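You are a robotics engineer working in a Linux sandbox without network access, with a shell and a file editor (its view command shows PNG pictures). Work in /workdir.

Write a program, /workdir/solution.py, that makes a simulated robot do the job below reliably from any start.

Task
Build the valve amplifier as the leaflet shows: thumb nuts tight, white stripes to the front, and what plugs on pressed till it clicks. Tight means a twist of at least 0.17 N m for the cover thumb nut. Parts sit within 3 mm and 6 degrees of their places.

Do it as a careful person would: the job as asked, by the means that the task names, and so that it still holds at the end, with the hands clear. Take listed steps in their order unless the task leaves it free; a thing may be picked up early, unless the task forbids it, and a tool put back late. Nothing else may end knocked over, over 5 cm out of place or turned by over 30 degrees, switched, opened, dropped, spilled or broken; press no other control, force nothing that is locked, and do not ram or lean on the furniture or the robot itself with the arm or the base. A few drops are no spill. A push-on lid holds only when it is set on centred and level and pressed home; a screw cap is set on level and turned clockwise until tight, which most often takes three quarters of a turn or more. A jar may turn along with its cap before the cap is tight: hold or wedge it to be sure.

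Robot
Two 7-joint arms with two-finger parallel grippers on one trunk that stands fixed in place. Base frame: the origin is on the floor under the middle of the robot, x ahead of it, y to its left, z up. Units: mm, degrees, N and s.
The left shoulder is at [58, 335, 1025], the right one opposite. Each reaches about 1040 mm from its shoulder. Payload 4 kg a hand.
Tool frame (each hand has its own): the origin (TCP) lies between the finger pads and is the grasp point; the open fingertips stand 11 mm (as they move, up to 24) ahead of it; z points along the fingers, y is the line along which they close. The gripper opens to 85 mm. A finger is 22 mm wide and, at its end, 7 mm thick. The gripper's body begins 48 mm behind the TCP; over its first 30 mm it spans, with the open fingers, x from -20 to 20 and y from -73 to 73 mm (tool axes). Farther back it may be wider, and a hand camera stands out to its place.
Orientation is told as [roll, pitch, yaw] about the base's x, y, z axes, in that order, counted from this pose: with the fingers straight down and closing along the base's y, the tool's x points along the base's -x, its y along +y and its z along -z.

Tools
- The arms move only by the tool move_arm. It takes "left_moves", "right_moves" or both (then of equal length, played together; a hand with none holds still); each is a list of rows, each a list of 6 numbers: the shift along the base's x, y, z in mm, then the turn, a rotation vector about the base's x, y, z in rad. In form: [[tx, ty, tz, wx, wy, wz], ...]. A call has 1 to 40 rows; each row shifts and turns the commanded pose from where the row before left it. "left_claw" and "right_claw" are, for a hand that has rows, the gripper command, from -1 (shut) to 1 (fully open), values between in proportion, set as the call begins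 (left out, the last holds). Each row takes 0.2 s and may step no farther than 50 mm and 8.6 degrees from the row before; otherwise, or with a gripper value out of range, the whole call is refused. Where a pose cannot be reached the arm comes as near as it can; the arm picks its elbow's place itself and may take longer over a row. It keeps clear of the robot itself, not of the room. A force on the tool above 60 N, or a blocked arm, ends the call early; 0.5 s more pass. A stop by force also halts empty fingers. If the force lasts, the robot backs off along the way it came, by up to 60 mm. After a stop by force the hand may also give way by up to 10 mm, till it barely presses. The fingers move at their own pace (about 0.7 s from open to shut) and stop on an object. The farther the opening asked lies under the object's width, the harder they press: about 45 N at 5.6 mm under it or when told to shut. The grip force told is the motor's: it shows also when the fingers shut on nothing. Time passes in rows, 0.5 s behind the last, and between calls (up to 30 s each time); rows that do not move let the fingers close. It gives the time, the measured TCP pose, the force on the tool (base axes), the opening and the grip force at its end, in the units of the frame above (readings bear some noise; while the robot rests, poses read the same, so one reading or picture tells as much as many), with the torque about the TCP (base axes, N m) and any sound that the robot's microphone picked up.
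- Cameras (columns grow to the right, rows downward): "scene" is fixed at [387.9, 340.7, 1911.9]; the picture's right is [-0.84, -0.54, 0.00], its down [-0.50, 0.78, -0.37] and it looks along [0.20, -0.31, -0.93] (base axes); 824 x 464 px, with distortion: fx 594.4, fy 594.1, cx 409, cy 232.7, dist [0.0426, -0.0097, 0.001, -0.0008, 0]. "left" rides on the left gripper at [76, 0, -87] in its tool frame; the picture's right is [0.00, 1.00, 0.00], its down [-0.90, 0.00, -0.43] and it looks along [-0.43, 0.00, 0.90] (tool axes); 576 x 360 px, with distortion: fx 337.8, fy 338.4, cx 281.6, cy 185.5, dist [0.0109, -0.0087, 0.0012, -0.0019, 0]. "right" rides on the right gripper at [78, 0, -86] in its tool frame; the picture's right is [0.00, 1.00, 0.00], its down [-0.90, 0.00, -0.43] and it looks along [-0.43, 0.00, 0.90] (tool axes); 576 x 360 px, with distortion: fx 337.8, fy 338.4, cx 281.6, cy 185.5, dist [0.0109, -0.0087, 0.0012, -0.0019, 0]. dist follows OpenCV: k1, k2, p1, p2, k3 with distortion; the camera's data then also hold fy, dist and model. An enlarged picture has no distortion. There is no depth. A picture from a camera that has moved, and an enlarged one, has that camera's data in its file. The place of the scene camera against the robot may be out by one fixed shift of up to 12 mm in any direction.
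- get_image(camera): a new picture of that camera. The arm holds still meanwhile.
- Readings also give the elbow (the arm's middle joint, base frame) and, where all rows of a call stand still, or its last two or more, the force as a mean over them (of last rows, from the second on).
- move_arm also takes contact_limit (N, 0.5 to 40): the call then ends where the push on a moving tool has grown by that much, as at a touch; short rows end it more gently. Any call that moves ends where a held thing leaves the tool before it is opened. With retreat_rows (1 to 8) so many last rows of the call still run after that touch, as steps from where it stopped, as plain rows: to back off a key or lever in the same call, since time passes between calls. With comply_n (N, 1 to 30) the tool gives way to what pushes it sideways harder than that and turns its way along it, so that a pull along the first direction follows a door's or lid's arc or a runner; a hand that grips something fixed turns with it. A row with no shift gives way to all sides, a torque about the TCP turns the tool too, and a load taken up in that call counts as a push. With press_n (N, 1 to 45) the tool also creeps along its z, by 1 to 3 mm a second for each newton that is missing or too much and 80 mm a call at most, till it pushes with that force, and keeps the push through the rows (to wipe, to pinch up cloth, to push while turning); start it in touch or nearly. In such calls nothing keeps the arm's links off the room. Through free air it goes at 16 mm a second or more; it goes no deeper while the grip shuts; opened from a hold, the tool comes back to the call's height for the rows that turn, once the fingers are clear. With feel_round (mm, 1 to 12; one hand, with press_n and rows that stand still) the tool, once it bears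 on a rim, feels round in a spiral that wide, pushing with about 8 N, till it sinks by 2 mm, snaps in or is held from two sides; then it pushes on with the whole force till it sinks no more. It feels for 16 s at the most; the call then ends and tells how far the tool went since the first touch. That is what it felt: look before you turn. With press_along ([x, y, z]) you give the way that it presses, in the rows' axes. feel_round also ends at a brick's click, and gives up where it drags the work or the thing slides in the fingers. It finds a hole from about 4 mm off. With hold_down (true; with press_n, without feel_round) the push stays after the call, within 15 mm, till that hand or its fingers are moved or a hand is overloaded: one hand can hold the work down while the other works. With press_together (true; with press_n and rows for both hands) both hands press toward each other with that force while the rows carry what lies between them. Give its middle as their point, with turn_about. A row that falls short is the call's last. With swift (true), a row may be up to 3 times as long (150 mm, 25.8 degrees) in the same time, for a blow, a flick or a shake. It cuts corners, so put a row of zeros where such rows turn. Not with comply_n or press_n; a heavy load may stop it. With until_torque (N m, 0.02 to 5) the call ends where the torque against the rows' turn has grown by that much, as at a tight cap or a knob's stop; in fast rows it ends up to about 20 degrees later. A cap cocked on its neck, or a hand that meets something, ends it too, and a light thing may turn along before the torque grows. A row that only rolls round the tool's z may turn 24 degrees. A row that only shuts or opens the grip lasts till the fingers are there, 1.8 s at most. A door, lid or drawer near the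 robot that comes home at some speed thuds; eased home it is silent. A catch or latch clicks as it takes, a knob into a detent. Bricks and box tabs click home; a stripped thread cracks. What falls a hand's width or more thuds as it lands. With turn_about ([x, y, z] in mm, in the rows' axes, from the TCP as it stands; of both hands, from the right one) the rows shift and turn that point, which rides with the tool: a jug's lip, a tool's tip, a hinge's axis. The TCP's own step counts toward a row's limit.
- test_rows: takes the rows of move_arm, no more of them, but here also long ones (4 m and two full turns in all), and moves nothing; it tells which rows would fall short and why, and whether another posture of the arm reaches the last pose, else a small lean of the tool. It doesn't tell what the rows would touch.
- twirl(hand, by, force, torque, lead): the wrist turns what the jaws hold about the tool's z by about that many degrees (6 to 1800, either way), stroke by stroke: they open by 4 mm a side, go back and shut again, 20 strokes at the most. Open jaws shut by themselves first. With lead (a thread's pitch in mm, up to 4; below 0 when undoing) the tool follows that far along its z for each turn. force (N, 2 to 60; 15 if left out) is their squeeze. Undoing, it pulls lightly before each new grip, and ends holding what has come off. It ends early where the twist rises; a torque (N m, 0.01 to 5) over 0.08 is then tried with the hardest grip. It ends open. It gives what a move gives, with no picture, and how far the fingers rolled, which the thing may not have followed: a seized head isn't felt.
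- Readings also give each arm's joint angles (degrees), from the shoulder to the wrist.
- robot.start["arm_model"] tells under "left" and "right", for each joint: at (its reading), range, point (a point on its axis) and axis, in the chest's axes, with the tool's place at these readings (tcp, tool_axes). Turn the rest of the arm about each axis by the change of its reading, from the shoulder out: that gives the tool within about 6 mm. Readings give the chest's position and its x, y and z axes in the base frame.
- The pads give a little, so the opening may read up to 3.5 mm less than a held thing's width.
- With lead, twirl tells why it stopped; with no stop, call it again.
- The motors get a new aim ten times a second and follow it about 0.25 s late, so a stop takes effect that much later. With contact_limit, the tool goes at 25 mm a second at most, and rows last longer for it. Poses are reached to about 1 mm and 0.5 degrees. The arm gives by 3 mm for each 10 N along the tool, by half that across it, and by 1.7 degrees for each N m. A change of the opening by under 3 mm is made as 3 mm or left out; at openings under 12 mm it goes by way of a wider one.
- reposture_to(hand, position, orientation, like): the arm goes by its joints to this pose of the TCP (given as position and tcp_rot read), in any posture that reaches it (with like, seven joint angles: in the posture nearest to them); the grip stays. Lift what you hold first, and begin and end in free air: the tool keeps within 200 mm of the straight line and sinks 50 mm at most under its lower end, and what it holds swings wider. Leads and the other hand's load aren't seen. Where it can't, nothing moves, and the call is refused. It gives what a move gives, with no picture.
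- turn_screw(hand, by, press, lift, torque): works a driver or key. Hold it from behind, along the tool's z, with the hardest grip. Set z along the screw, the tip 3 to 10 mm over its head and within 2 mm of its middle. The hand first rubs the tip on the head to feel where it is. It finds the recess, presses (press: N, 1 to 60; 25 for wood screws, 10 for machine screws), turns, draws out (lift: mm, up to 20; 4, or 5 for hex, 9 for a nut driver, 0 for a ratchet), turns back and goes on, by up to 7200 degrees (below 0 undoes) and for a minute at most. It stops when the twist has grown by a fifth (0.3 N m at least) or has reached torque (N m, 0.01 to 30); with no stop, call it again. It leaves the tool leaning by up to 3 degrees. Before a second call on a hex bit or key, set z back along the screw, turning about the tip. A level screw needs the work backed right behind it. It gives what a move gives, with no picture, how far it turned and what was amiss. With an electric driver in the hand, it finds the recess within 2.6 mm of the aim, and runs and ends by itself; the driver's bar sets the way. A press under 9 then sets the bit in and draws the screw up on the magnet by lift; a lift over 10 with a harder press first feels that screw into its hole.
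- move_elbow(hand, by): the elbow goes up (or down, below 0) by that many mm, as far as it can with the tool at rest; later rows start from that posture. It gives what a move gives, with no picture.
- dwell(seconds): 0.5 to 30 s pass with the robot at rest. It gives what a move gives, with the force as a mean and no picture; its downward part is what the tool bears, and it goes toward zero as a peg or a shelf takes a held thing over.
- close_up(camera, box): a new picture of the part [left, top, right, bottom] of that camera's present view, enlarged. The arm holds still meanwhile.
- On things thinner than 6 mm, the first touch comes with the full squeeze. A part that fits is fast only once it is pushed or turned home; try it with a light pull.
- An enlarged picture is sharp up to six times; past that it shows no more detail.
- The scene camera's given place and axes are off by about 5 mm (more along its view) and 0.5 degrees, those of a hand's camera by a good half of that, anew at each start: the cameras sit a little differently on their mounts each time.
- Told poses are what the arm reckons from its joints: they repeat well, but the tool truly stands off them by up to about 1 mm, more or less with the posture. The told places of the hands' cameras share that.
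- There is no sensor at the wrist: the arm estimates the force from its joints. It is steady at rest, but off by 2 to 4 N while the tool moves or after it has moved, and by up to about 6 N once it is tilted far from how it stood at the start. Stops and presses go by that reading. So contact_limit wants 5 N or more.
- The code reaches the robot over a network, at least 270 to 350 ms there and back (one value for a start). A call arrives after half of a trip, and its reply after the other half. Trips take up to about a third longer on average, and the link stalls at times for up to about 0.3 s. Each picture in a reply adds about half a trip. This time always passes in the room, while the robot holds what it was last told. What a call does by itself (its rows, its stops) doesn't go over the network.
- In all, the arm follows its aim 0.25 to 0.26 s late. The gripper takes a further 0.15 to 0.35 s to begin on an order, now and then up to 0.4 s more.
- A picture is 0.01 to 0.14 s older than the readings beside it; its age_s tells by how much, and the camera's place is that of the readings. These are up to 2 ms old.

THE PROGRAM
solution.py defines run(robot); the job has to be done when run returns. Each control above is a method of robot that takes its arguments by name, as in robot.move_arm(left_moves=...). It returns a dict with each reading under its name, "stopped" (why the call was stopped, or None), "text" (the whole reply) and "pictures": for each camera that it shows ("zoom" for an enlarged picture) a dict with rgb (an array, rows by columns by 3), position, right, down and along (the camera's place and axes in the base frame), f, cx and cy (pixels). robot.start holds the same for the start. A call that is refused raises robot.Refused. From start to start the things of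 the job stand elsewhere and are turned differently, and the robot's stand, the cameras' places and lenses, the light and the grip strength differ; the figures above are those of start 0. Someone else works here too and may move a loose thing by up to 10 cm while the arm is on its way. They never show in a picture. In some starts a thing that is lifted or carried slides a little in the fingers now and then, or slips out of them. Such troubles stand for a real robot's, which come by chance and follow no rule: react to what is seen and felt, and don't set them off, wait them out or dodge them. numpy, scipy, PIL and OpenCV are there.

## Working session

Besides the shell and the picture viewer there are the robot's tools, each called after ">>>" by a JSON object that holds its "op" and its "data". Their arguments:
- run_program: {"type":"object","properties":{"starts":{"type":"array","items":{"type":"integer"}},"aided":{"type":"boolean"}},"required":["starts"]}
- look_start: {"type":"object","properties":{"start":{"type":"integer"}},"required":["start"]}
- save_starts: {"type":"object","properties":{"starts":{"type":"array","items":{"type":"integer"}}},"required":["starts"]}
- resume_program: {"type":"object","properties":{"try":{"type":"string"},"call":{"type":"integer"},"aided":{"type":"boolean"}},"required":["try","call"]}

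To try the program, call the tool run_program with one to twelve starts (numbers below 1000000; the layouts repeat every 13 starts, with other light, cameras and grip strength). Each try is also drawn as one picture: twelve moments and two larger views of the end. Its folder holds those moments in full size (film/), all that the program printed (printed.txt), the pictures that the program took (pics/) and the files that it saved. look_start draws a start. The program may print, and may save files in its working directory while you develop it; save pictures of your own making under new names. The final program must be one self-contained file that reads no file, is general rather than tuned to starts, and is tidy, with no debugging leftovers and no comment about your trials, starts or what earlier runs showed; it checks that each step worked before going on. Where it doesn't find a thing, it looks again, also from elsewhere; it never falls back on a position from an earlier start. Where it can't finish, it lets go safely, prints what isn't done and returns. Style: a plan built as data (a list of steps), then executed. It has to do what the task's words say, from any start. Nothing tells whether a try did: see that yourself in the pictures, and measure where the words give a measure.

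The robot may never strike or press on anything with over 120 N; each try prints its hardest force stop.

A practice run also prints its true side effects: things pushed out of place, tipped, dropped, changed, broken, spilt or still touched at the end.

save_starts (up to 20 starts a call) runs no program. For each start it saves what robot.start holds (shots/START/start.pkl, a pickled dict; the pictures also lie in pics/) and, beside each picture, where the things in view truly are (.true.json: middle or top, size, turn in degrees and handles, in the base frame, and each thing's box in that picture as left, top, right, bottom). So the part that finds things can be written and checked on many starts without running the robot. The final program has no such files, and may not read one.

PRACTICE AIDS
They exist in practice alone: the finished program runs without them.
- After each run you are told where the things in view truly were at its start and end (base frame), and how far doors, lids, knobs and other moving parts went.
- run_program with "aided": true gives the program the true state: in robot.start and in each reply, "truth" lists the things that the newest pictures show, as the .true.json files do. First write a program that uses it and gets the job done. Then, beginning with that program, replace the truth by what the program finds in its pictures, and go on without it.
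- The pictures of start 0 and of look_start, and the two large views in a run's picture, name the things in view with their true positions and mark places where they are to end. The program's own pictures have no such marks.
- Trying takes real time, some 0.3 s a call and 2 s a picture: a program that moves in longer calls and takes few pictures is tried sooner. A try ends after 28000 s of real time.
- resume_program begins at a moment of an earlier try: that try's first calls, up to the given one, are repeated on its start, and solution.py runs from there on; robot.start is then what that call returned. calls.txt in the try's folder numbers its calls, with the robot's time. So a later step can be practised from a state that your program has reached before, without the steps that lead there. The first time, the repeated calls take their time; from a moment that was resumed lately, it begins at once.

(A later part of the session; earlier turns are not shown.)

```bash
cd /workdir && cat src/54_look.py src/55_hand.py
```

```text
# ---------------------------------------------------------------------------
# Looking closely at things that are known
# ---------------------------------------------------------------------------

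def around(point, radius):
    return point + radius * np.vstack([np.eye(3), -np.eye(3)])


def in_sight(view, points, bodies):
    """Which of these points the view holds, with none of the bodies in front of them."""
    nearest = trace([*bodies, *view.hands], view.eye, unit(points - view.eye))[0]
    return view.shows(view.project(points)) & (nearest > np.linalg.norm(points - view.eye, axis=1) - 1.5)


def sighting(view, body, others):
    """The share of a body's near side that shows, and how much more its colours are its own than the backdrop's."""
    points, normals, materials, areas = body.shape.skin(max(2.5, body.shape.radius / 9))
    points, normals = apply(body.pose, points), normals @ body.pose[:3, :3].T
    rays = unit(points - view.eye)
    weight = areas * np.maximum(-np.sum(rays * normals, 1), 0)
    shown = weight * in_sight(view, points, [body, *others])
    odds, index = likelihoods(view.sample(view.project(points))), np.arange(len(points))
    gains = np.clip(odds[materials, index] - odds[np.maximum(trace(others, view.eye, rays)[1], 0), index], -DOUBT[materials], 5)
    return shown.sum() / weight.sum(), shown @ gains / max(shown.sum(), 1e-6)


def shows_well(view, body, others, share):
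    steep = unit(view.eye - body.middle)[2] > STEEP_ENOUGH
    return steep and view.holds(body) and sighting(view, body, others)[0] > share


def find_stripe(view, shape, T, others):
    """The pose, turned about its axis till the stripe lies where the view shows it; None if it shows none."""
    low, high = map(np.array, shape.marks[-1][:2])
    on_top = high[2] - low[2] < 1
    line = np.linspace(low, high, 12)[1:-1] * [0, 1, 1]
    yaws = np.arange(0, 360, 1.5)
    poses = np.array([T @ turn(Z, yaw) for yaw in yaws])
    points = carried(poses, line).astype(float)
    to_eye = unit(view.eye - points[:, 0])
    across, facing, along = np.einsum("ki,kij->jk", to_eye, poses[:, :3, :3] * [1, -1, 1])
    square_on = along > 0.4 if on_top else facing > np.maximum(0.2, 0.7 * np.abs(across))
    shown = ((along if on_top else facing) > 0.1)[:, None] & in_sight(view, points.reshape(-1, 3), [Body(shape, T), *others]).reshape(len(yaws), -1)
    lanes = [view.sample(view.project(carried(poses, line + x * X))).min(-1)
             for x in (-high[0] - 1.1, -high[0] / 2, high[0] / 2, high[0] + 1.1)]
    contrast = np.minimum(lanes[1], lanes[2]) - np.maximum(lanes[0], lanes[3])
    scores = np.sum(contrast * shown, 1) / np.maximum(shown.sum(1), 5)
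    log('stripe', round(scores.max()), square_on[scores.argmax()], shown[scores.argmax()].sum(), np.sort(scores[np.abs(wrap(yaws - yaws[scores.argmax()])) > 20])[-1].round())  #DEV
    if scores.max() < 30 or not square_on[scores.argmax()]:
        return None
    offsets = wrap(yaws - yaws[scores.argmax()])
    weights = np.maximum(scores - scores.max() / 2, 0) * (np.abs(offsets) < 12)
    T = poses[scores.argmax()] @ turn(Z, weights @ offsets / weights.sum())
    return fit_edges([view], Body(shape, T), belief(0.3, (0.3, 0.3, 2), T[:3, :3]), others, (0.8, 0.5), 1.0).pose


def read_stripe(view, thing, others):
    """Turns a thing to its stripe if the view shows that. A knob shows by it which of its ends is the top."""
    for T in [thing.pose] + [thing.overturned] * (not thing.kind.plug):
        T = find_stripe(view, thing.kind.shape, T, others)
        if T is not None:
            thing.pose, thing.stripe_seen = T, True
            return True
    return False


def review(scene, views, target=None):
    """Refits the loose things that these views show well, and seeks those that are lacking. Gives those seen."""
    confirmed, doubted = [], {}
    for thing in [thing for thing in scene.things if not thing.mounted]:
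        others, sought = scene.bodies(thing), thing is target
        showing = [view for view in views if shows_well(view, thing, others, 0.35 if sought else 0.7)]
        if showing:
            fit = scene.fit(thing, showing, 7.5 if sought else 3)
            in_place, likeness = (max(sighting(view, Body(thing.shape, T), others)[1] for view in showing) for T in (thing.pose, fit.pose))
            log('review', sought, thing.kind.name, round(lean(fit.pose)), thing.middle, apply(fit.pose, thing.shape.middle) - thing.middle, round(fit.support, 2), fit.count, round(likeness, 1), round(in_place, 1))  #DEV
            close = distance(fit.pose, thing.pose) < 3
            needed = 0.45 if sought and close and likeness > 1 else 0.62 if likeness > 0.5 else 0.8 if close else np.inf
            if fit.support > needed and fit.count > 8 + 10 * (not close):
                thing.pose = fit.pose
                confirmed.append(thing)
            elif thing.kind.seats and (sought or in_place < -0.5 and fit.support < 0.55):
                doubted[thing] = in_place
    scene.things = [thing for thing in scene.things if thing not in doubted]
    found = []
    if any(scene.lacking(kind) for kind in KINDS.values() if kind.seats):
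        known = len(scene.things)
        scene.search([Evidence(view) for view in views])
        found = scene.things[known:]
        log('searched', [(t.kind.name, t.middle.round(), round(lean(t.pose))) for t in found])  #DEV
    for thing, likeness in doubted.items():
        again = next((new for new in found if new.kind is thing.kind and new in scene.things and thing.lies_like(new)), None)
        if again:
            thing.pose = shift(again.middle - thing.middle) @ thing.pose
            scene.things[scene.things.index(again)] = thing
            confirmed.append(thing)
        elif likeness > 1 and thing is not target and scene.lacking(thing.kind) > 0 and not scene.clashes(thing):
            scene.things.append(thing)
    return confirmed + found


def squared(kind, grasp):
    """The grasp once the fingers have closed, which centres the thing and lays its sides flat on the pads."""
    T = inverse(grasp)
    jaws = T[1, :3]
    flat = np.eye(3)[np.abs(jaws).argmax()] * np.sign(jaws[np.abs(jaws).argmax()]) if kind.shape is COVER else jaws * [1, 1, 0]
    pivot = apply(T, kind.shape.middle)
    T = twist(np.r_[0, -pivot[1], 0, swing(T[:3, :3] @ unit(flat), Y)], pivot) @ T
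    return inverse(T)


def fit_held(view, thing, others):
    """The fit of a thing between the fingers. It may have slid down the pads, or turned between them."""
    tool = view.hands[0].pose
    jaws, pads = tool[:3, 1], apply(tool, 12 * Z)
    up = unit(Z - jaws * jaws[2])
    axes = np.c_[np.cross(jaws, up), jaws, up]
    still = fit_edges([view], thing, belief(0.7, (0.7, 1.2, 1.5), axes), others, (1.5, 1, 0.6), 1.5)
    motions = [shift(-slide * up) @ turn(jaws, angle, pads) for slide in range(13) for angle in range(-15, 16, 3)]
    T = slide_to_edges([view], thing, motions, others)
    slid = fit_edges([view], Body(thing.shape, T), belief((0.7, 0.7, 1.5), (0.7, 2, 1.5), axes), others, (1.5, 1, 0.6), 1.5)
    colours = [np.prod(sighting(view, Body(thing.shape, fit.pose), others)) for fit in (still, slid)]
    log('held', *[x for f, c in zip((still, slid), colours) for x in (round(f.support, 2), f.count, round(c, 2), motion(thing.pose, f.pose, thing.middle).reshape(2, 3) @ axes * [[1], [57.3]])])  #DEV
    better = slid.count > 1.1 * still.count + 3 and slid.support > still.support + 0.06 and colours[1] > colours[0] + 0.03
    return slid if better else still


def follow_chassis(view, scene, extra=()):
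    """Refits the chassis close to where it is thought to be. Tells whether the view leaves no doubt that it is there."""
    others = [body for body in scene.bodies() if body is not scene.chassis] + list(extra)
    level = raised(scene.chassis.pose, scene.ground.max() + PLATE_HEIGHT - scene.chassis.pose[2, 3])
    fit = fit_edges([view], Body(CHASSIS, level), belief((3, 3, 0.8), (0.01, 0.01, 0.7)), others, (4, 2, 1, 0.6), 3.0)
    log('chassis', round(fit.support, 2), fit.count, motion(scene.chassis.pose, fit.pose, scene.chassis.middle) * [1, 1, 1, 57, 57, 57])  #DEV
    if fit.support > 0.45 and fit.count > 30:
        scene.move_chassis(fit.pose)
    return fit.support > 0.35


# ---------------------------------------------------------------------------
# One hand: its readings, its moves and its camera
# ---------------------------------------------------------------------------

class Trouble(Exception):
    """A step did not go as it should; it may be tried again."""


class Link:
    """The robot, with its newest readings, and whether something was heard to click home and not come off since."""

    def __init__(self, robot):
        self.robot, self.readings, self.clicked = robot, dict(robot.start), False

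    def call(self, name, **arguments):
        try:
            reply = getattr(self.robot, name)(**arguments)
        except self.robot.Refused as refusal:
            raise Trouble(f"{name} was refused: {refusal}") from refusal
        self.readings.update(reply)
        heard = " ".join(line for line in reply["text"].splitlines() if line.startswith("heard"))
        for sound in re.findall("snap|click|pop", heard):
            self.clicked = sound != "pop"
        note(self, name, arguments, reply)  #DEV
        return reply


class Hand:
    SIGHT = unit([0, -0.19, 1])  # in the camera's frame: the middle of what it sees above the fingers

    def __init__(self, link, name):
        self.link, self.name = link, name
        start = link.robot.start
        self.side = 1 if name == "left" else -1
        self.arm = Kinematics(start["arm_model"][name], pose(np.transpose(start["chest axes"]), start["chest position"]))
        self.lens = View(link.call("get_image", camera=name)["pictures"][name])
        self.told_mount = self.mount = inverse(self.pose) @ self.lens.told  # the camera in the tool frame
        self.balance = np.ones(3, np.float32)
        self.aim, self.parked = self.pose, False
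        self.mishaps = []  # the poses at which it has run into trouble in this step
        self.retreat = np.array([380, 380 * self.side, 1300])

    def reading(self, what):
        return np.array(self.link.readings[f"{self.name}_{what}"], float)

    @property
    def pose(self):
        R = Rotation.from_euler("xyz", self.reading("tcp_rot"), degrees=True).as_matrix()
        return pose(R @ FINGERS_DOWN, self.reading("position"))

    @property
    def width(self):
        return float(self.reading("width"))

    @property
    def joints(self):
        return self.reading("joint angles")

    def follow(self, path, width=None, **options):
        """Moves through these poses, one a row; the fingers set out for the width as it begins."""
        if width is not None:
            options[f"{self.name}_claw"] = float(np.clip(width / 42.5 - 1, -1, 1))
        for first in range(0, len(path), 40):
            poses = [self.aim, *path[first:first + 40]]
            rows = [np.r_[B[:3, 3] - A[:3, 3], rotvec(B[:3, :3] @ A[:3, :3].T)].tolist()
                    for A, B in zip(poses, poses[1:])]
            reply = self.link.call("move_arm", **{f"{self.name}_moves": rows}, **options)
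            moved(self, poses, reply, options)  #DEV
            self.aim = self.pose if reply["stopped"] or "press_n" in options else poses[-1]
            if reply["stopped"]:
                break
        return reply

    def move(self, *goals, step=45.0, **options):
        """Moves in straight lines through the goals."""
        path = [T for A, B in zip((self.aim, *goals), goals) for T in blend(A, B, step=step)]
        return self.follow(path, **options)

    def creep(self, *goals):
        """Moves gently, and tells whether it got through. The force reading wavers, so a touch must come twice."""
        touched = all(self.move(*way, step=10, contact_limit=9)["stopped"] for way in (goals, goals[-1:]))
        return not self.off(goals[-1], 3.5 if touched else 6)

    def grip(self, width):
        return self.follow([self.aim], width=width)

    def push(self, force, **options):
        """Presses down with this force, which stays on."""
        return self.follow([self.aim] * 3, press_n=force, press_along=[0, 0, -1], **options)

    def ease_off(self):
        """Takes off most of the push that the hand has on something below it."""
        if self.reading("force")[2] > 11:
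            self.push(6)

    def rise(self, height):
        """Goes straight up, and tells whether it got there. A push that was still on leaves it short at first."""
        goal = raised(self.aim, height)
        for _ in range(2):
            stopped = self.move(goal, step=20)["stopped"]
            if stopped or not self.off(goal, 4):
                return not stopped
            self.aim = self.pose
        return False

    def off(self, goal, slack):
        return distance(self.pose, goal) > slack or angle_between(self.pose, goal) > 0.6 * slack

    def route(self, goal, terrain, load):
        """The rows to the goal, rolling whichever way the wrist can, with their ease and the last posture."""
        routes = []
        for long_way in (False, True):
            path = terrain.arch(self.aim, goal, load, long_way)
            joints, ease = self.arm.follow(self.joints, path)
            routes.append((path, ease, joints))
            if ease > 5:
                break
        return max(routes, key=lambda route: route[1])

    def dread(self, poses):
        """A cost for each of these poses that is like one at which something has gone wrong."""
        return sum(6 * ((np.linalg.norm(poses[:, :2, 3] - T[:2, 3], axis=1) < 30)
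                        & (np.einsum("kij,ij->k", poses[:, :3, :3], T[:3, :3]) > 2.75)) for T in self.mishaps)

    def strain(self, *goals):
        """A cost for the way to a goal and on to a second: for long rolls, changes of posture and joint stops."""
        cost, joints, here = 0.0, self.joints, self.aim
        for goal, posture_cost in zip(goals, (4, 25)):
            over = shift(70 * Z) @ goal
            for long_way in (False, True):
                reached, ease = self.arm.follow(joints, [*blend(here, over, long_way, 70, 15), goal, over])
                if ease > 5:
                    cost += 1.5 * long_way + max(15 - ease, 0) / 3
                    break
            else:
                postures, ease = self.arm.postures([over])
                cost, reached = cost + posture_cost, postures.reshape(-1, 7)[ease.argmax()]
            joints, here = reached, over
        return cost

    def travel(self, goal, terrain, load, width=None):
        """Goes through free air, by way of a change of posture if the goal asks for one."""
        for slack in (3.5, 7):
            path, ease, _ = self.route(goal, terrain, load)
            if ease < 1:
                self.change_posture(goal, terrain, load)
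                path = terrain.arch(self.aim, goal, load)
            stopped = self.follow(path, width)["stopped"]
            if stopped:
                raise Trouble(f"the {self.name} hand did not get through: {stopped}")
            if not self.off(goal, slack):
                return
            self.aim = self.pose
        raise Trouble(f"the {self.name} hand fell short")

    def change_posture(self, goal, terrain, load):
        """Draws back, and takes the posture from which the goal is easiest to reach."""
        postures, ease = self.arm.postures([goal])
        if ease.max() < 1:
            raise Trouble(f"a pose is out of the {self.name} hand's reach")
        before, after = (pose(T[:3, :3], self.retreat + 230 * T[:3, 2]) for T in (self.aim, goal))
        if self.aim[0, 3] > 520 or self.aim[2, 3] < 1000:
            self.follow(terrain.arch(self.aim, before, load))
        like, _ = self.arm.follow(postures.reshape(-1, 7)[ease.argmax()], terrain.arch(goal, after, load))
        rotation = Rotation.from_matrix(after[:3, :3] @ FINGERS_DOWN).as_euler("xyz", degrees=True)
        self.link.call("reposture_to", hand=self.name, position=after[:3, 3].tolist(), orientation=rotation.tolist(),
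                       like=np.clip(like, *self.arm.limits.T).tolist())
        self.aim = self.pose

    def facing(self, T, target, span):
        """The tool's pose, turned like T, from which the camera sees the target at this distance."""
        return shift(target - apply(T @ self.mount, span * self.SIGHT)) @ T

    def vantages(self, target, span, towards):
        """The poses from which the camera sees the target from this direction."""
        down = pose(FINGERS_DOWN)
        T = twist(np.r_[0, 0, 0, swing((down @ self.mount)[:3, :3] @ self.SIGHT, -towards)], np.zeros(3)) @ down
        return np.array([self.facing(turn(towards, roll) @ T, target, span) for roll in range(0, 360, 30)])

    def sees(self, point, span):
        """Whether a point is in the camera's view, above the fingers and within this distance."""
        x, y, z = apply(inverse(self.pose @ self.mount), point)
        return 0 < z < span and abs(x) < 0.7 * z and -0.45 * z < y < 0.35 * z

    def close_up(self, box):
        view = View(self.link.call("close_up", camera=self.name, box=box)["pictures"]["zoom"])
        view.rgb, view.tool, view.width = view.rgb * self.balance, self.pose, self.width
        self.locate(view)
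        keep(self, view)  #DEV
        return view

    def locate(self, view):
        """Places a view and the hand in it. The camera's told pose is steadier than the tool's."""
        tool = view.told @ inverse(self.told_mount)
        view.pose = tool @ self.mount
        view.hands = [Body(gripper(round(np.clip(view.width + 2, 0, 85))), tool)]

    def picture(self, points):
        """An enlarged picture that holds these points. Later moves start from where it shows the hand to be."""
        self.lens.pose = self.pose @ self.mount
        pixels, size = self.lens.project(points), self.lens.size
        half = size / 2 * np.clip((np.ptp(pixels, axis=0) / size).max(), 1 / 6, 1)
        middle = np.clip((pixels.min(0) + pixels.max(0)) / 2, half, size - half)
        view = self.close_up(np.round(np.r_[middle - half, middle + half]).astype(int).tolist())
        self.aim = view.hands[0].pose
        return view

    def panorama(self):
        """Two pictures that hold all that the camera sees above the fingers."""
        width, height = self.lens.size.tolist()
        return [self.close_up([int(left * width), 0, int((left + 0.69) * width), int(0.69 * height)]) for left in (0, 0.31)]

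    def calibrate(self, views):
        """Finds the camera's true place against the fingers, which must be half open, and its colour balance."""
        mounts = np.array([self.told_mount] + [inverse(view.tool) @ view.told for view in views])
        self.told_mount = pose(Rotation.from_matrix(mounts[:, :3, :3]).mean().as_matrix(), mounts[:, :3, 3].mean(0))
        self.balance = colour_balance(views)
        pads = pad_edges(self.width)
        view = self.picture(apply(self.pose, [(11, y, z) for y in (-44, 44) for z in (-22, 32)]))
        view.pose, view.hands = self.told_mount, []
        T = slide_to_edges([view], Body(pads, np.eye(4)), lattice((8, 8, 11), 1.5, self.told_mount[:3, :3]))
        fit = fit_edges([view], Body(pads, T), belief(4, 0.001), reaches=(1.5, 1, 0.5, 0.5), spacing=1)
        log('fingers', self.name, round(fit.support, 2), fit.pose[:3, 3], self.balance)  #DEV
        self.mount = inverse(fit.pose) @ self.told_mount if fit.support > 0.5 else self.told_mount
        for view in views:
            view.rgb = view.rgb * self.balance
            self.locate(view)
```

```bash
cd /workdir && cat src/57_plan.py src/60_work.py
```

```text
# ---------------------------------------------------------------------------
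# Planning: with which hand and grasp, and by way of which resting places
# ---------------------------------------------------------------------------

AZIMUTHS = np.array([turn(Z, yaw) for yaw in range(0, 360, 15)])
TILTS = (0, 10, 20, 30, 38, 45, 52, 60, 75, 90, 105, 120, 135, 150, 165, 180)
MARGINS = {1.5: 12.0, 3: 5.0, 5: 1.5, 9: 0.0}  # free room around the hand, and what it costs to have no more
MOVE_COST = 10.0
HALF_OPEN = 40


@dataclass(eq=False)
class Holds:
    """Ways to hold a thing: the tool's pose in its frame, its width between the fingers, and a cost."""
    poses: np.ndarray
    widths: np.ndarray
    costs: np.ndarray


def fingers_at(height, depth, tilt, width):
    """The tool's pose with the middle of its fingertips at this height, and this far past a thing's axis."""
    return tool_pose((depth * np.sign(tilt), 0, height), 0, tilt) @ shift(0, 0, -fingertip(width))


@functools.lru_cache(maxsize=None)
def holds_of(kind):
    """The holds across a part's axis that have a good line of contact and keep the rest of the hand off it."""
    shape, found = kind.shape.plain, []
    axis = np.outer(np.arange(shape.low[2], shape.high[2], 0.5) + 0.25, Z)
    radii = 5000 - shape.trace(5000 * Y, unit(axis - 5000 * Y))[0]
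    length, lowest = shape.high[2], 2.5 + (0 if kind.plug else shape.low[2])
    for tilt in sorted({sign * tilt for tilt in TILTS for sign in (1, -1)} - {-180}):
        sine, cosine = np.abs([np.sin(np.radians(tilt)), np.cos(np.radians(tilt))])
        deepest = min(12 * sine, kind.radius - 1.7 - 11 * cosine)  # a lying thing has the ground behind it
        depths = [deepest, deepest - 2.2, deepest - 4.4] if sine > 0.45 else [6 * sine]
        for depth, height in itertools.product(depths, np.arange(lowest, length, 6.0 if length > 30 else 2.0)):
            spots = apply(inverse(fingers_at(height, depth, tilt, 0) @ shift(0, 0, fingertip(0))), axis)
            inset = np.minimum(11 - np.abs(spots[:, 0]), 19 - np.abs(spots[:, 2] + 19))
            covered = radii * (inset > 0.5)
            width, touching = round(2 * covered.max()), covered > covered.max() - 0.7
            contact, T = 0.5 * touching.sum(), fingers_at(height, depth, tilt, width)
            bare_pins = kind.plug and width < 1.6 * kind.radius
            if width > 5 and not bare_pins and contact >= min(0.28 * length, 12) and inset[touching].max() > 2.2:
                if shape.gap(apply(T, gripper_points(width + 3))).min() > -0.2:
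                    shallow = max(5 - inset[touching].max(), 0)
                    found.append((T, width, 5 * (1 - min(contact / min(length, 22), 1)) + shallow + 4 * (width < 10)))
    return Holds(*map(np.array, zip(*found)))


def opening_for(width, margin):
    return int(width + 2 * min(margin + 1, 8))


@functools.lru_cache(maxsize=None)
def closing_points(width, opening):
    """Points on the hand as it closes from an opening to a width."""
    closed = gripper_points(width)
    return np.vstack([gripper_points(opening), closed[closed[:, 2] > fingertip(width) - 4]])


def margins(tools, widths, terrain):
    """The free room around the hand at each of these poses; 0 where there is too little."""
    free = np.zeros(len(tools))
    for width in np.unique(widths):
        left = np.flatnonzero(widths == width)
        for margin in MARGINS:
            points = closing_points(int(width), opening_for(width, margin))
            for some in (points[::9], points):
                left = left[~terrain.depth(carried(tools[left], some), margin).any(1)]
            free[left] = margin
    return free


@dataclass(eq=False)
class Place:
    """Where a thing is or may go: its pose, and what takes it there (the chassis, a ring, or just the ground)."""
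    pose: np.ndarray
    holder: Body = None
    entry: float = 0.0
    gate: float = 5.0
    home: float = 0.0

    def __post_init__(self):
        self.holder_was = self.holder and self.holder.pose

    def now(self, T):
        """A pose that was planned here, taken along to where the holder has since been seen."""
        return self.holder.pose @ inverse(self.holder_was) @ T if self.holder else T


class Access:
    """What it costs to hold a thing at a place, by hand, hold and azimuth."""

    def __init__(self, hands, kind, holds, place, terrain, steepest=61):
        self.place, self.frame = place, place.pose
        if 45 < lean(place.pose) < 135 and kind.shape is not COVER:  # a round thing on its side: begin with level jaws
            self.frame = place.pose @ turn(Z, heading(place.pose[2, :2]))
        self.tools = shift(place.home * Z) @ self.frame @ AZIMUTHS @ holds.poses[:, None]
        tilt = np.degrees(np.arccos(np.clip(-self.tools[..., 2, 2], -1, 1)))
        slope = np.degrees(np.arcsin(np.minimum(np.abs(self.tools[..., 2, 1]), 1)))
        across = np.abs(self.tools[..., :3, 1] @ place.pose[:3, :2]).max(-1)
        hold, azimuth = np.nonzero((tilt < steepest) & (slope < 25) & ((across > 0.999) | (kind.shape is not COVER)))
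        self.margins = np.zeros(tilt.shape)
        self.margins[hold, azimuth] = margins(self.tools[hold, azimuth], holds.widths[hold], terrain)
        free = self.margins > 0
        camera = np.degrees(np.arccos(np.clip(self.tools[..., 2, :3] @ unit(hands[0].mount[:3, 3]), -1, 1)))
        cost = np.interp(self.margins, list(MARGINS), list(MARGINS.values())) + holds.costs[:, None] / 2
        cost += (tilt / 25) ** 2 + (slope / 12) ** 2 + (np.maximum(camera - 62, 0) / 12) ** 2
        self.costs = np.full((len(hands), *tilt.shape), np.inf)
        for costs, hand in zip(self.costs, hands) if free.any() else ():
            ease = hand.arm.postures(shift(50 * Z) @ self.tools[free])[1].max((0, 2))
            costs[free] = np.where(ease > 8, cost[free] + np.maximum(28 - ease, 0) / 4 + hand.dread(self.tools[free]), np.inf)
        self.least = self.costs.min(2)

    def step_cost(self, other):
        return (self.least + other.least).min() + MOVE_COST


@dataclass(eq=False)
class Move:
    """One pick and place."""
    cost: float
    thing: Thing
    hand: Hand
    grasp: np.ndarray  # the tool's pose in the thing's frame
    width: int
    margin: float  # free room at the pick
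    place: Place
    goal: np.ndarray  # the thing's pose there


NO_MOVE = Move(np.inf, *[None] * 7)


class Planner:
    def __init__(self, scene, hands):
        self.scene, self.hands = scene, hands

    def roomy_spots(self, radius, terrain):
        """The points of the mat that have the most room around them."""
        scene, spots = self.scene, []
        bare = (terrain.things == 0) & (scene.off_mat < 25)
        room = np.minimum(CELL * ndimage.distance_transform_edt(bare), 75) * (scene.off_mat < -radius)
        merit = (room > radius + 6) * (room - 0.04 * np.linalg.norm(MAP_PLACES - [550, 0], axis=2) + 100)
        while merit.max() > 0 and len(spots) < 6:
            spots.append(np.r_[MAP_PLACES.reshape(-1, 2)[merit.argmax()], scene.ground.max()])
            merit[np.linalg.norm(MAP_PLACES - spots[-1][:2], axis=2) < 110] = 0
        return spots

    def resting_places(self, thing, terrain):
        """The places where a thing can stand (a plug only in an empty ring), and those where it can lie."""
        scene, kind = self.scene, thing.kind
        holders = [other for other in scene.things if other.shape is (RING if kind.plug else FUSE_STAND)]
        others = [other for other in scene.things if other is not thing and other.kind.seats and other.upright]
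        upright = [Place(holder.pose @ kind.standing(), holder, -kind.shape.low[2]) for holder in holders
                   if kind.shape.low[2] < 0 and all(distance(holder.pose, other.pose) > 30 for other in others)]
        spots = self.roomy_spots(kind.shape.radius, terrain)
        upright += [Place(shift(spot)) for spot in spots if kind.shape.low[2] == 0]
        return upright, [Place(shift(spot) @ kind.lying(yaw)) for spot in spots[:3] for yaw in range(0, 360, 90)]

    def best_move(self, thing, holds, source, target, period):
        """The cheapest move between two accesses, with the arm's whole way tried out. It may cost no end."""
        turns = 15 * np.subtract.outer(*[np.arange(len(AZIMUTHS))] * 2)
        costs = source.costs[..., None] + target.costs[:, :, None] + np.where(turns % period, np.inf, 0)
        for hand, cost in zip(self.hands, costs):
            to_pick = np.einsum("haij,ij->ha", source.tools[..., :3, :3], hand.aim[:3, :3])[..., None]
            to_place = np.einsum("haij,hbij->hab", source.tools[..., :3, :3], target.tools[..., :3, :3])
            cost += sum(np.arccos(np.clip((trace_ - 1) / 2, -1, 1)) for trace_ in (to_pick, to_place)) / 2 + hand.parked
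        best = NO_MOVE
        for _ in range(10):
            number, hold, pick, put = np.unravel_index(costs.argmin(), costs.shape)
            cost, hand = costs[number, hold, pick, put], self.hands[number]
            if cost >= best.cost:
                break
            near = [np.arange(i - 1, i + 2) % len(AZIMUTHS) for i in (pick, put)]
            costs[number][np.ix_(np.arange(len(holds.poses)), *near)] += 4
            costs[number, hold, pick, put] = np.inf
            tools = source.tools[hold, pick], target.tools[hold, put]
            cost += hand.strain(*tools)
            if cost < best.cost:
                grasp = inverse(thing.pose) @ tools[0]
                goal = shift(-target.place.home * Z) @ tools[1] @ inverse(grasp)
                best = Move(cost, thing, hand, grasp, int(holds.widths[hold]), source.margins[hold, pick], target.place, goal)
        return best

    def clearing_move(self, thing):
        """A move that takes a neighbour out of the way of a thing that can hardly be gripped."""
        def difficulty(absent, moved=()):
            terrain = self.scene.terrain(thing, *absent, extra=moved)
            return Access(self.hands, thing.kind, holds_of(thing.kind), Place(thing.pose), terrain).least.min()

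        near = sorted((other for other in self.scene.things if other.kind.seats and not other.mounted and other is not thing),
                      key=lambda other: np.linalg.norm(other.middle - thing.middle))[:5]
        enough = min(difficulty(near) + 6, difficulty([]) - 3)
        for other in reversed(list(near)):
            if difficulty([one for one in near if one is not other]) < enough:
                near.remove(other)
        if difficulty(near) >= enough:
            return NO_MOVE
        moves = (self.next_move(other, None, lambda T: difficulty(near, [Body(other.shape, T)]) < enough + 2) for other in near)
        return min(moves, key=lambda move: move.cost, default=NO_MOVE)

    def next_move(self, thing, seat, allowed=lambda T: True):
        """The first move of the cheapest way by which a thing gets to a seat, or (with no seat) just aside."""
        kind, holds, terrain = thing.kind, holds_of(thing.kind), self.scene.terrain(thing)

        def access(place, steepest=61):
            return Access(self.hands, kind, holds, place, terrain, steepest)

        def onward(start, ways):
            return min((start.step_cost(rest) + cost for rest, cost in ways.items()), default=np.inf)

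        source, best = access(Place(thing.pose)), NO_MOVE
        if source.least.min() == np.inf:
            return best
        ends = {access(seat, 41 if kind.striped else 61): 0} if seat else {}
        if seat and (thing.upright or not kind.striped):
            best = self.best_move(thing, holds, source, *ends, kind.period if thing.read else 15)
        if best.cost < 22:
            return best
        upright, lying = ([place for place in places if allowed(place.pose)] for places in self.resting_places(thing, terrain))
        ways = {rest: onward(rest, ends) if seat else 0 for rest in map(access, upright)}
        if min(onward(source, ways) - 20, best.cost) > 28:
            after = ways if kind.striped else ways | ends
            ways = ways | {rest: onward(rest, after) if seat else 25 for rest in map(access, lying)}
        if thing.upright:
            ways = {rest: cost for rest, cost in ways.items() if distance(rest.place.pose, thing.pose) > 30}
        for rest in sorted(ways, key=lambda rest: source.step_cost(rest) + ways[rest])[:3]:
            if source.step_cost(rest) + ways[rest] < best.cost + MOVE_COST:
                move = self.best_move(thing, holds, source, rest, 15)
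                best = min(best, replace(move, cost=move.cost + ways[rest]), key=lambda move: move.cost)
        return best

    def way_down(self, hand, thing, grasp, width):
        """The resting place on which the hand can best set down what it holds, and the thing's pose there."""
        terrain = self.scene.terrain(thing)
        holds = Holds(grasp[None], np.array([width]), np.zeros(1))
        options = [(access.costs[0, 0, k] + 10 * (lean(place.pose) > 45) + angle_between(hand.aim, tool) / 30, place, tool)
                   for places in self.resting_places(thing, terrain) for place in places
                   for access in [Access([hand], thing.kind, holds, place, terrain)] for k, tool in enumerate(access.tools[0])]
        cost, place, tool = min(options, key=lambda option: option[0], default=(np.inf, None, None))
        return (place, tool @ inverse(grasp)) if cost < np.inf else None

    def strokes(self, nut, seat):
        """How to turn a nut in long strokes: the hand, its pose on the nut at no yaw, the first yaw, and the sweep."""
        terrain, options = self.scene.terrain(nut), []
        for hand, tilt in itertools.product(self.hands, (0, -8, -15, -22, -30, -38)):
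            sine = np.sin(np.radians(-tilt))
            hold = fingers_at(2 + 11 * sine, 13 * sine, tilt, 24)
            middle = heading(hand.arm.shoulder - seat[:3, 3])
            tools = np.array([shift(seat[:3, 3]) @ turn(Z, middle + yaw) @ hold for yaw in range(-150, 151, 10)])
            free = ~terrain.depth(carried(tools, closing_points(24, HALF_OPEN)), 3).any(1)
            postures, ease = hand.arm.postures([raised(tools[15], 40)])
            ease = ease.ravel() - np.abs(postures.reshape(-1, 7)[:, 6]) / 10
            ends = []
            for way in (range(15, -1, -1), range(15, 31)):
                joints, reached = postures.reshape(-1, 7)[ease.argmax()], 15
                for index in way:
                    joints, least = hand.arm.follow(joints, [tools[index]])
                    if least < 16 or not free[index]:
                        break
                    reached = index
                ends.append(10 * (reached - 15))
            options.append((ends[1] - ends[0] + tilt, hand, hold, middle + ends[1], ends[1] - ends[0]))
        best = max(options, key=lambda option: option[0])
        if best[4] < 30:
            raise Trouble("a thumb nut is out of reach")
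        return best[1:]


# ---------------------------------------------------------------------------
# The workplace: getting about in it, and keeping track of what is in it
# ---------------------------------------------------------------------------

# From where a hand surveys its half of the table: the point that it looks at (x, and y to its own side),
# the camera's distance, and the tool's yaw and tilt.
SURVEY_STANCES = [(665, 230, 500, 0, 17), (688, 230, 580, 180, -21)]
FURTHER_STANCES = [(680, 20, 450, 180, -30), (690, 500, 480, 180, -21), (830, 260, 480, 180, -35), (540, 300, 450, 180, -5)]
# From where a thing is studied: the bearing and the slant of the camera as seen from it, and their distance.
SIDE_LOOKS = [(180, 35, 300), (100, 35, 300), (260, 35, 300), (35, 19, 220), (325, 19, 220),
              (140, 35, 300), (220, 35, 300), (70, 25, 250), (290, 25, 250)]
TOP_LOOKS = [(180, 20, 300), (290, 20, 280), (70, 20, 280)]
UNKNOWN_TABLE = Terrain(np.full(MAP_SIZE, TABLE_HEIGHT + 150, np.float32))


@dataclass(eq=False)
class Load:
    """A thing in a hand."""
    hand: Hand
    thing: Thing
    grasp: np.ndarray
    width: int
    troubles: int = 0

    @property
    def points(self):
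        return np.vstack([gripper_points(self.width), apply(inverse(self.grasp), self.thing.kind.shape.hull(6))])

    @property
    def gripped(self):
        return abs(self.hand.width - self.width) < 5.5


class Workplace:
    """The two hands and what they know of the table."""

    def __init__(self, robot):
        self.link = Link(robot)
        self.hands = [Hand(self.link, name) for name in ("left", "right")]
        self.scene = self.planner = self.load = None
        self.troubled = False

    def terrain(self, *but):
        return self.scene.terrain(*but) if self.scene else UNKNOWN_TABLE

    def go(self, hand, T, width=None):
        """Takes a hand through free air. An empty one opens to the width on its way."""
        hand.parked = False
        if self.load and self.load.hand is hand:
            hand.travel(T, self.terrain(), self.load.points)
        else:
            openings = sorted(int(np.clip(opening, 0, 85)) for opening in (hand.width, width or hand.width))
            hand.travel(T, self.terrain(), closing_points(*openings), width)

    def park(self, hand):
        if not hand.parked:
            self.go(hand, tool_pose((400, 500 * hand.side, 1080), 180, -10))
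            hand.parked = True

    def use(self, hand):
        for other in self.hands:
            if other is not hand:
                self.park(other)

    def views_from(self, hand, stance):
        x, y, span, yaw, tilt = stance
        target = np.array([x, y * hand.side, TABLE_HEIGHT + MAT_THICKNESS])
        self.go(hand, hand.facing(tool_pose((0, 0, 0), yaw, tilt), target, span), HALF_OPEN)
        return hand.panorama()

    def look_from(self, target, towards, span):
        """Takes the hand that gets there most easily to where it sees a point from one side. Gives that hand."""
        terrain, options = self.terrain(), []
        for hand in self.hands:
            poses = hand.vantages(target, span, towards)
            poses = poses[(terrain.headroom(poses, gripper_points(60)) == 0) & (poses[:, 2, 2] < -0.4)]
            for T, ease in zip(poses, hand.arm.postures(poses)[1].max((0, 2))) if len(poses) else ():
                options += [(angle_between(hand.aim, T) / 60 + 3 * hand.parked + 20 / ease, hand, T)] if ease > 10 else []
        if not options:
            return None
        _, hand, T = min(sorted(options, key=lambda option: option[0])[:5], key=lambda o: o[0] + o[1].strain(o[2]))
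        self.use(hand)
        self.go(hand, T, 60)
        return hand

    def seek_chassis(self, groups):
        """The chassis, as each hand's group of views shows it. They grow by further views till they do."""
        further = list(itertools.product(FURTHER_STANCES, zip(self.hands, groups)))
        while not (chassis := find_chassis([Evidence(view) for views in groups for view in views], TABLE_HEIGHT)):
            if not further:
                raise Trouble("the chassis was not found")
            stance, (hand, views) = further.pop(0)
            self.use(hand)
            views += self.views_from(hand, stance)
        return chassis

    def survey(self):
        """Calibrates the cameras, and finds the chassis, the mat and all that lies around."""
        groups = [[view for stance in SURVEY_STANCES for view in self.views_from(hand, stance)] for hand in self.hands]
        for hand, views in zip(self.hands, groups):
            hand.calibrate(views)
        chassis = self.seek_chassis(groups)
        views = groups[0] + groups[1]
        for _ in range(2):
            for hand, group, error in zip(self.hands, groups, camera_turns(groups, chassis)):
                hand.mount = hand.mount @ twist(np.r_[0, 0, 0, error], inverse(hand.mount)[:3, 3])
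                for view in group:
                    hand.locate(view)
            chassis.pose = fit_chassis(views, chassis.pose)
        evidence = [Evidence(view) for view in views]
        self.scene = Scene(evidence, chassis)
        self.scene.search(evidence)
        self.planner = Planner(self.scene, self.hands)
        log('survey', chassis.pose[:3, 3], heading(chassis.pose[:3, 0]), [(k.name, self.scene.lacking(k)) for k in KINDS.values() if self.scene.lacking(k)])  #DEV
        return True

    def confirm_chassis(self, view, *extra):
        """Refits the chassis in a view. If it isn't there, finds it anew, which ends what the hand was doing."""
        if not follow_chassis(view, self.scene, extra):
            busy_first = sorted(self.hands, key=lambda hand: hand.parked)
            views = {hand: self.views_from(hand, SURVEY_STANCES[1]) for hand in busy_first}
            self.scene.move_chassis(self.seek_chassis([views[hand] for hand in self.hands]).pose)
            raise Trouble("the chassis was not where it had been")

    def loose(self, kind):
        return [thing for thing in self.scene.things if thing.kind is kind and not thing.mounted]

    def hunt(self, kind, near=None):
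        """Looks from one side after another till all things of a kind are known again."""
        views = []
        for towards in [direction(180, 8), direction(90, 28), direction(270, 28)] if near is not None else ():
            if hand := self.look_from(near, towards, 330):
                views.append(hand.picture(around(near, 130)))
                review(self.scene, views)
                if not self.scene.lacking(kind):
                    return
        hands = sorted(self.hands, key=lambda hand: hand.parked)
        for stance, hand in itertools.product(SURVEY_STANCES[::-1] + FURTHER_STANCES, hands):
            self.use(hand)
            views = views[-6:] + self.views_from(hand, stance)
            review(self.scene, views)
            if not self.scene.lacking(kind):
                return

    def study(self, thing):
        """Looks at a thing from one side after another till it is seen, with its stripe, or proves to be elsewhere."""
        blank = 0
        for number, (bearing, slant, span) in enumerate(SIDE_LOOKS if thing.kind.plug else TOP_LOOKS):
            towards = unit(1.2 * Z + thing.pose[:3, 2] * (-1) ** number) if thing.lying else direction(bearing, slant)
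            if hand := self.look_from(thing.middle, towards, span):
                view = hand.picture(around(thing.middle, 60))
                if not shows_well(view, thing, self.scene.bodies(thing), 0.4):
                    continue
                if thing not in review(self.scene, [view], thing):
                    return self.miss(thing)
                if not thing.kind.striped or lean(thing.pose) > 145 or read_stripe(view, thing, self.scene.bodies(thing)):
                    return self.read_others(hand) if thing.kind.plug else None
                blank += 1
        if blank < 2 or thing.kind.plug or not thing.upright:
            raise Trouble(f"a {thing.kind.name} could not be seen well enough")
        thing.pose = thing.overturned  # a knob with no stripe on top stands on its head

    def read_others(self, hand):
        """Reads the stripes of the other standing plugs that the hand's camera sees from where it is."""
        for thing in self.scene.things:
            if thing.kind.plug and thing.upright and not thing.read and hand.sees(thing.pose[:3, 3], 400):
                view = hand.picture(around(thing.middle, 55))
                fit = self.scene.fit(thing, [view], 3)
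                log('other', thing.kind.name, thing.middle, fit.pose[:3, 3] - thing.pose[:3, 3], round(fit.support, 2), fit.count)  #DEV
                if fit.support > 0.6 and fit.count > 50:
                    thing.pose = fit.pose
                    read_stripe(view, thing, self.scene.bodies(thing))

    def miss(self, thing):
        """Gives up a thing that is not where it was, and looks for it around there."""
        if thing in self.scene.things:
            self.scene.things.remove(thing)
        if self.scene.lacking(thing.kind):
            self.hunt(thing.kind, thing.middle)
```

```bash
cd /workdir && cat src/90_dev.py vv.py t57.py tr.py ed.py; cat build.sh final.sh; ls runs/021_start144 | head -5; ls runs/021_start144 | wc -l; df -h . | tail -1; free -g | head -2; nproc
```

```text
# DEV ONLY
import os, pickle, time, traceback
np.set_printoptions(precision=1, suppress=True, linewidth=400)
DEV = dict(job=None, calls=0, views=0, t=0.0, cpu=time.process_time(), file=None, only=None, t0=time.time(), limit=7000)
def log(*a):
    line = f"[{DEV['calls']} v{DEV['views']} {DEV['t']:.0f}s] " + ' '.join(str(x).replace('\n', '') for x in a)
    if DEV['job'] is None: print(line); return
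    if DEV['file'] is None: DEV['file'] = open('log.txt', 'w')
    DEV['file'].write(line + '\n'); DEV['file'].flush()
def note(link, name, arguments, reply):
    DEV['calls'] += 1; DEV['t'] = reply.get('time', DEV['t'])
    if time.time() - DEV['t0'] > DEV['limit']: log('OUT OF TIME'); raise SystemExit
    if 'truth' in reply: DEV['truth'] = reply['truth']
    heard = [l for l in reply['text'].splitlines() if l.startswith('heard')]
    if reply.get('stopped') or heard or name == 'reposture_to' or 'press_n' in arguments:
        n = 'left' if 'left_moves' in arguments or arguments.get('hand') == 'left' else 'right'
        extra = [l for l in reply['text'].splitlines() if not l.startswith(('left', 'right', 'time', 'chest', 'truth', 'heard', 'stop'))]
        log('  call', name, {k: v for k, v in arguments.items() if 'moves' not in k and k not in ('like', 'position', 'orientation')}, str(reply.get('stopped'))[:110], heard, reply.get(n + '_force'), reply.get(n + '_width'), str(extra)[:200])
def moved(h, poses, reply, options):
    extra = [l for l in reply['text'].splitlines() if not l.startswith(('left_', 'right_', 'time', 'chest', 'truth', 'heard', 'stop', 'left joints', 'right joints'))]
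    log('    mv', h.name[0], len(poses) - 1, {k[-5:]: round(v, 2) if isinstance(v, float) else v for k, v in options.items()}, 'at', h.pose[:3, 3], 'err', h.pose[:3, 3] - poses[-1][:3, 3], round(angle_between(h.pose, poses[-1]), 1),
        'F', h.reading('force'), 'Mz', h.reading('wrist_torque')[2], 'w', h.width, 'q', h.joints.round().astype(int), str(extra)[:200] if extra else '')
def freeze(job):
    S = job.scene
    tup = lambda t: (t.kind.name, t.pose, t.mounted, t.read)
    return dict(hands=[(h.told_mount, h.mount, h.balance, h.aim, h.parked) for h in job.hands], chassis=S and S.chassis.pose, things=S and [tup(t) for t in S.things],
                load=job.load and (tup(job.load.thing), job.load.grasp, job.load.width))
def keep(hand, view):
    DEV['views'] += 1
    job = DEV['job']
    if job is None: return
    os.makedirs('v', exist_ok=True)
    pickle.dump(dict(call=DEV['calls'], hand=hand.name, jpg=cv2.imencode('.webp', np.clip(view.rgb, 0, 255).astype('u1'), [cv2.IMWRITE_WEBP_QUALITY, 96])[1], told=view.told, pose=view.pose, f=view.f, centre=view.centre,
                     tool=view.hands[0].pose, width=view.width, truth=DEV.get('truth'), **freeze(job)), open(f"v/{DEV['views']}.pkl", 'wb'))
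def checkpoint(job, plan):
    log('== done; next:', plan[0].name if plan else None, 'cpu', round(time.process_time() - DEV['cpu']), 'real', round(time.time() - DEV['t0']))
    S = job.scene
    if not os.path.exists('scene.pkl'):
        pickle.dump(({k: v for k, v in S.__dict__.items() if isinstance(v, np.ndarray)}, S.mat.shape.boxes, S.mat.pose, S.table.shape.boxes, S.table.pose), open('scene.pkl', 'wb'))
    pickle.dump(dict(left=len(plan), **freeze(job)), open(f"cp{DEV['calls']}.pkl", 'wb'))
def thaw(folder, state):
    S = Scene.__new__(Scene); arrays, mb, mp, tb, tp = pickle.load(open(folder + '/scene.pkl', 'rb')); S.__dict__.update(arrays)
    S.mat, S.table, S.chassis = Body(Shape(boxes=mb), mp), Body(Shape(boxes=tb), tp), Body(CHASSIS, state['chassis'])
    S.things = [Thing(KINDS[n].shape.plain, T, KINDS[n], m, read) for n, T, m, read in state['things']]
    return S
def begin(job, plan):
    DEV['job'] = job
    import builtins
    plain = builtins.print
    globals()['print'] = lambda *a: (log('PRINT', *a), plain(*a) if not str(a[0]).startswith('done') else None)
    cfg = eval(open('/workdir/cfg.txt').read()); cfg = cfg.get(int(os.getcwd().split('start')[-1]), cfg)
    if cfg.get('resume') and job.link.robot.start['time'] > 1:
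        folder, call = cfg['resume']; state = pickle.load(open(f'{folder}/cp{call}.pkl', 'rb'))
        job.scene = thaw(folder, state); job.planner = Planner(job.scene, job.hands); DEV['calls'] += call
        for h, x in zip(job.hands, state['hands']): h.told_mount, h.mount, h.balance, h.aim, h.parked = x
        plan = plan[len(plan) - state['left']:]
    if cfg.get('only'): plan = [s for s in plan if s.name.startswith('find') or any(k in s.name for k in cfg['only'])]
    DEV['limit'] = cfg.get('limit', 7000)
    for s in plan: s.tries = min(s.tries, cfg.get('tries', 99))
    if cfg.get('steps'): plan = plan[:cfg['steps']]
    return plan
import dev,pickle,sys,cv2,numpy as np
G=dev.load(); globals().update(G)
def get(folder,n):
    d=pickle.load(open(f'{folder}/v/{n}.pkl','rb'))
    v=View.__new__(View); v.rgb=cv2.imdecode(d['jpg'],cv2.IMREAD_COLOR).astype('f4'); v.told=d['told']; v.pose=d['pose']; v.f=d['f']; v.centre=d['centre']
    v.size=np.array(v.rgb.shape[1::-1]); v.softer={}; v.width=d['width']; v.tool=d['tool']
    v.hands=[Body(gripper(round(np.clip(v.width+2,0,85))),d['tool'])]
    S=thaw(folder,d) if d['chassis'] is not None else None
    held=None
    if d['load']:
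        (n_,T,m,read),grasp,w=d['load']; held=Thing(KINDS[n_].shape.plain,d['tool']@inverse(grasp),KINDS[n_],m,read)
    return v,S,held,d
if __name__=='__main__':
    folder=sys.argv[1]; ims=[]
    plain='-p' in sys.argv
    for n in [a for a in sys.argv[2:] if a!='-p']:
        v,S,held,d=get(folder,int(n))
        bodies=[b for b in [S.chassis,*S.things]+([held] if held else []) if v.holds(b)] if S else []
        im=dev.overlay(G,v,[] if plain else bodies,S.bodies()+([held] if held else []) if S else [],S=1 if len(sys.argv)>6 else 1.4,spacing=2)
        cv2.putText(im,n,(5,20),0,0.7,(255,255,0),2); ims.append(im)
    dev.save('vv',ims,2 if len(ims)<5 else 3)
import sys,glob,pickle,numpy as np
import dev; globals().update(dev.load())
for folder in sys.argv[1:]:
    fs=sorted(glob.glob(folder+'/v/*.pkl'),key=lambda f:int(f.split('/')[-1][:-4]))
    last=None; out=[]
    for f in fs:
        d=pickle.load(open(f,'rb'))
        if d['chassis'] is None or not d['truth']: continue
        t=[t for t in d['truth'] if 'chassis' in t['name']]
        if not t: continue
        t=t[0]; key=(t['centre'],t['yaw'])
        if key!=last: out.append(f"\n v{f.split('/')[-1][:-4]} call {d['call']} TRUE {key}:"); last=key; prev=None
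        e=np.r_[d['chassis'][:3,3]-t['centre']+[0,0,5],heading(d['chassis'][:3,0])-t['yaw']]
        if prev is None or abs(e-prev).max()>1.0: out.append(f"v{f.split('/')[-1][:-4]}{e}"); prev=e
    print(folder,*out)
import sys,pickle,numpy as np
np.set_printoptions(precision=1,suppress=True,linewidth=200)
folder,name=sys.argv[1:3]
for n in sys.argv[3:]:
    d=pickle.load(open(f'runs/{folder}/v/{n}.pkl','rb'))
    print(n,'call',d['call'],'tool',d['tool'][:3,3],d['tool'][:3,2].round(2),[(t['centre'],t['yaw'],t['tilt']) for t in d['truth'] if name in t['name']])
def sub(f,a,b,n=1):
    import glob
    f=glob.glob(f'/workdir/src/{f}*')[0]
    s=open(f).read(); assert s.count(a)>=1,(f,a); assert n==0 or s.count(a)==n,(f,a,s.count(a)); open(f,'w').write(s.replace(a,b))
def between(f,a,b,new):
    import glob
    f=glob.glob(f'/workdir/src/{f}*')[0]
    s=open(f).read(); i=s.index(a); j=s.index(b,i); open(f,'w').write(s[:i]+new+s[j:])
#!/bin/bash
# build.sh [extra file]: concatenates src (and an experiment) into solution.py
cd /workdir; cat src/*.py $@ > solution.py; python3 -m py_compile solution.py && wc -l solution.py
#!/bin/bash
# the final program: without the dev file and the dev lines
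cd /workdir; cat $(ls src/*.py | grep -v 90_dev) | grep -v '#DEV$' > solution.py; python3 -m py_compile solution.py && wc -l solution.py
calls.txt
cp16.pkl
cp175.pkl
cp194.pkl
cp273.pkl
22
/dev/vda        252G  3.7G   78G   5% /
               total        used        free      shared  buff/cache   available
Mem:               3           0           3           0           0           3
2
```

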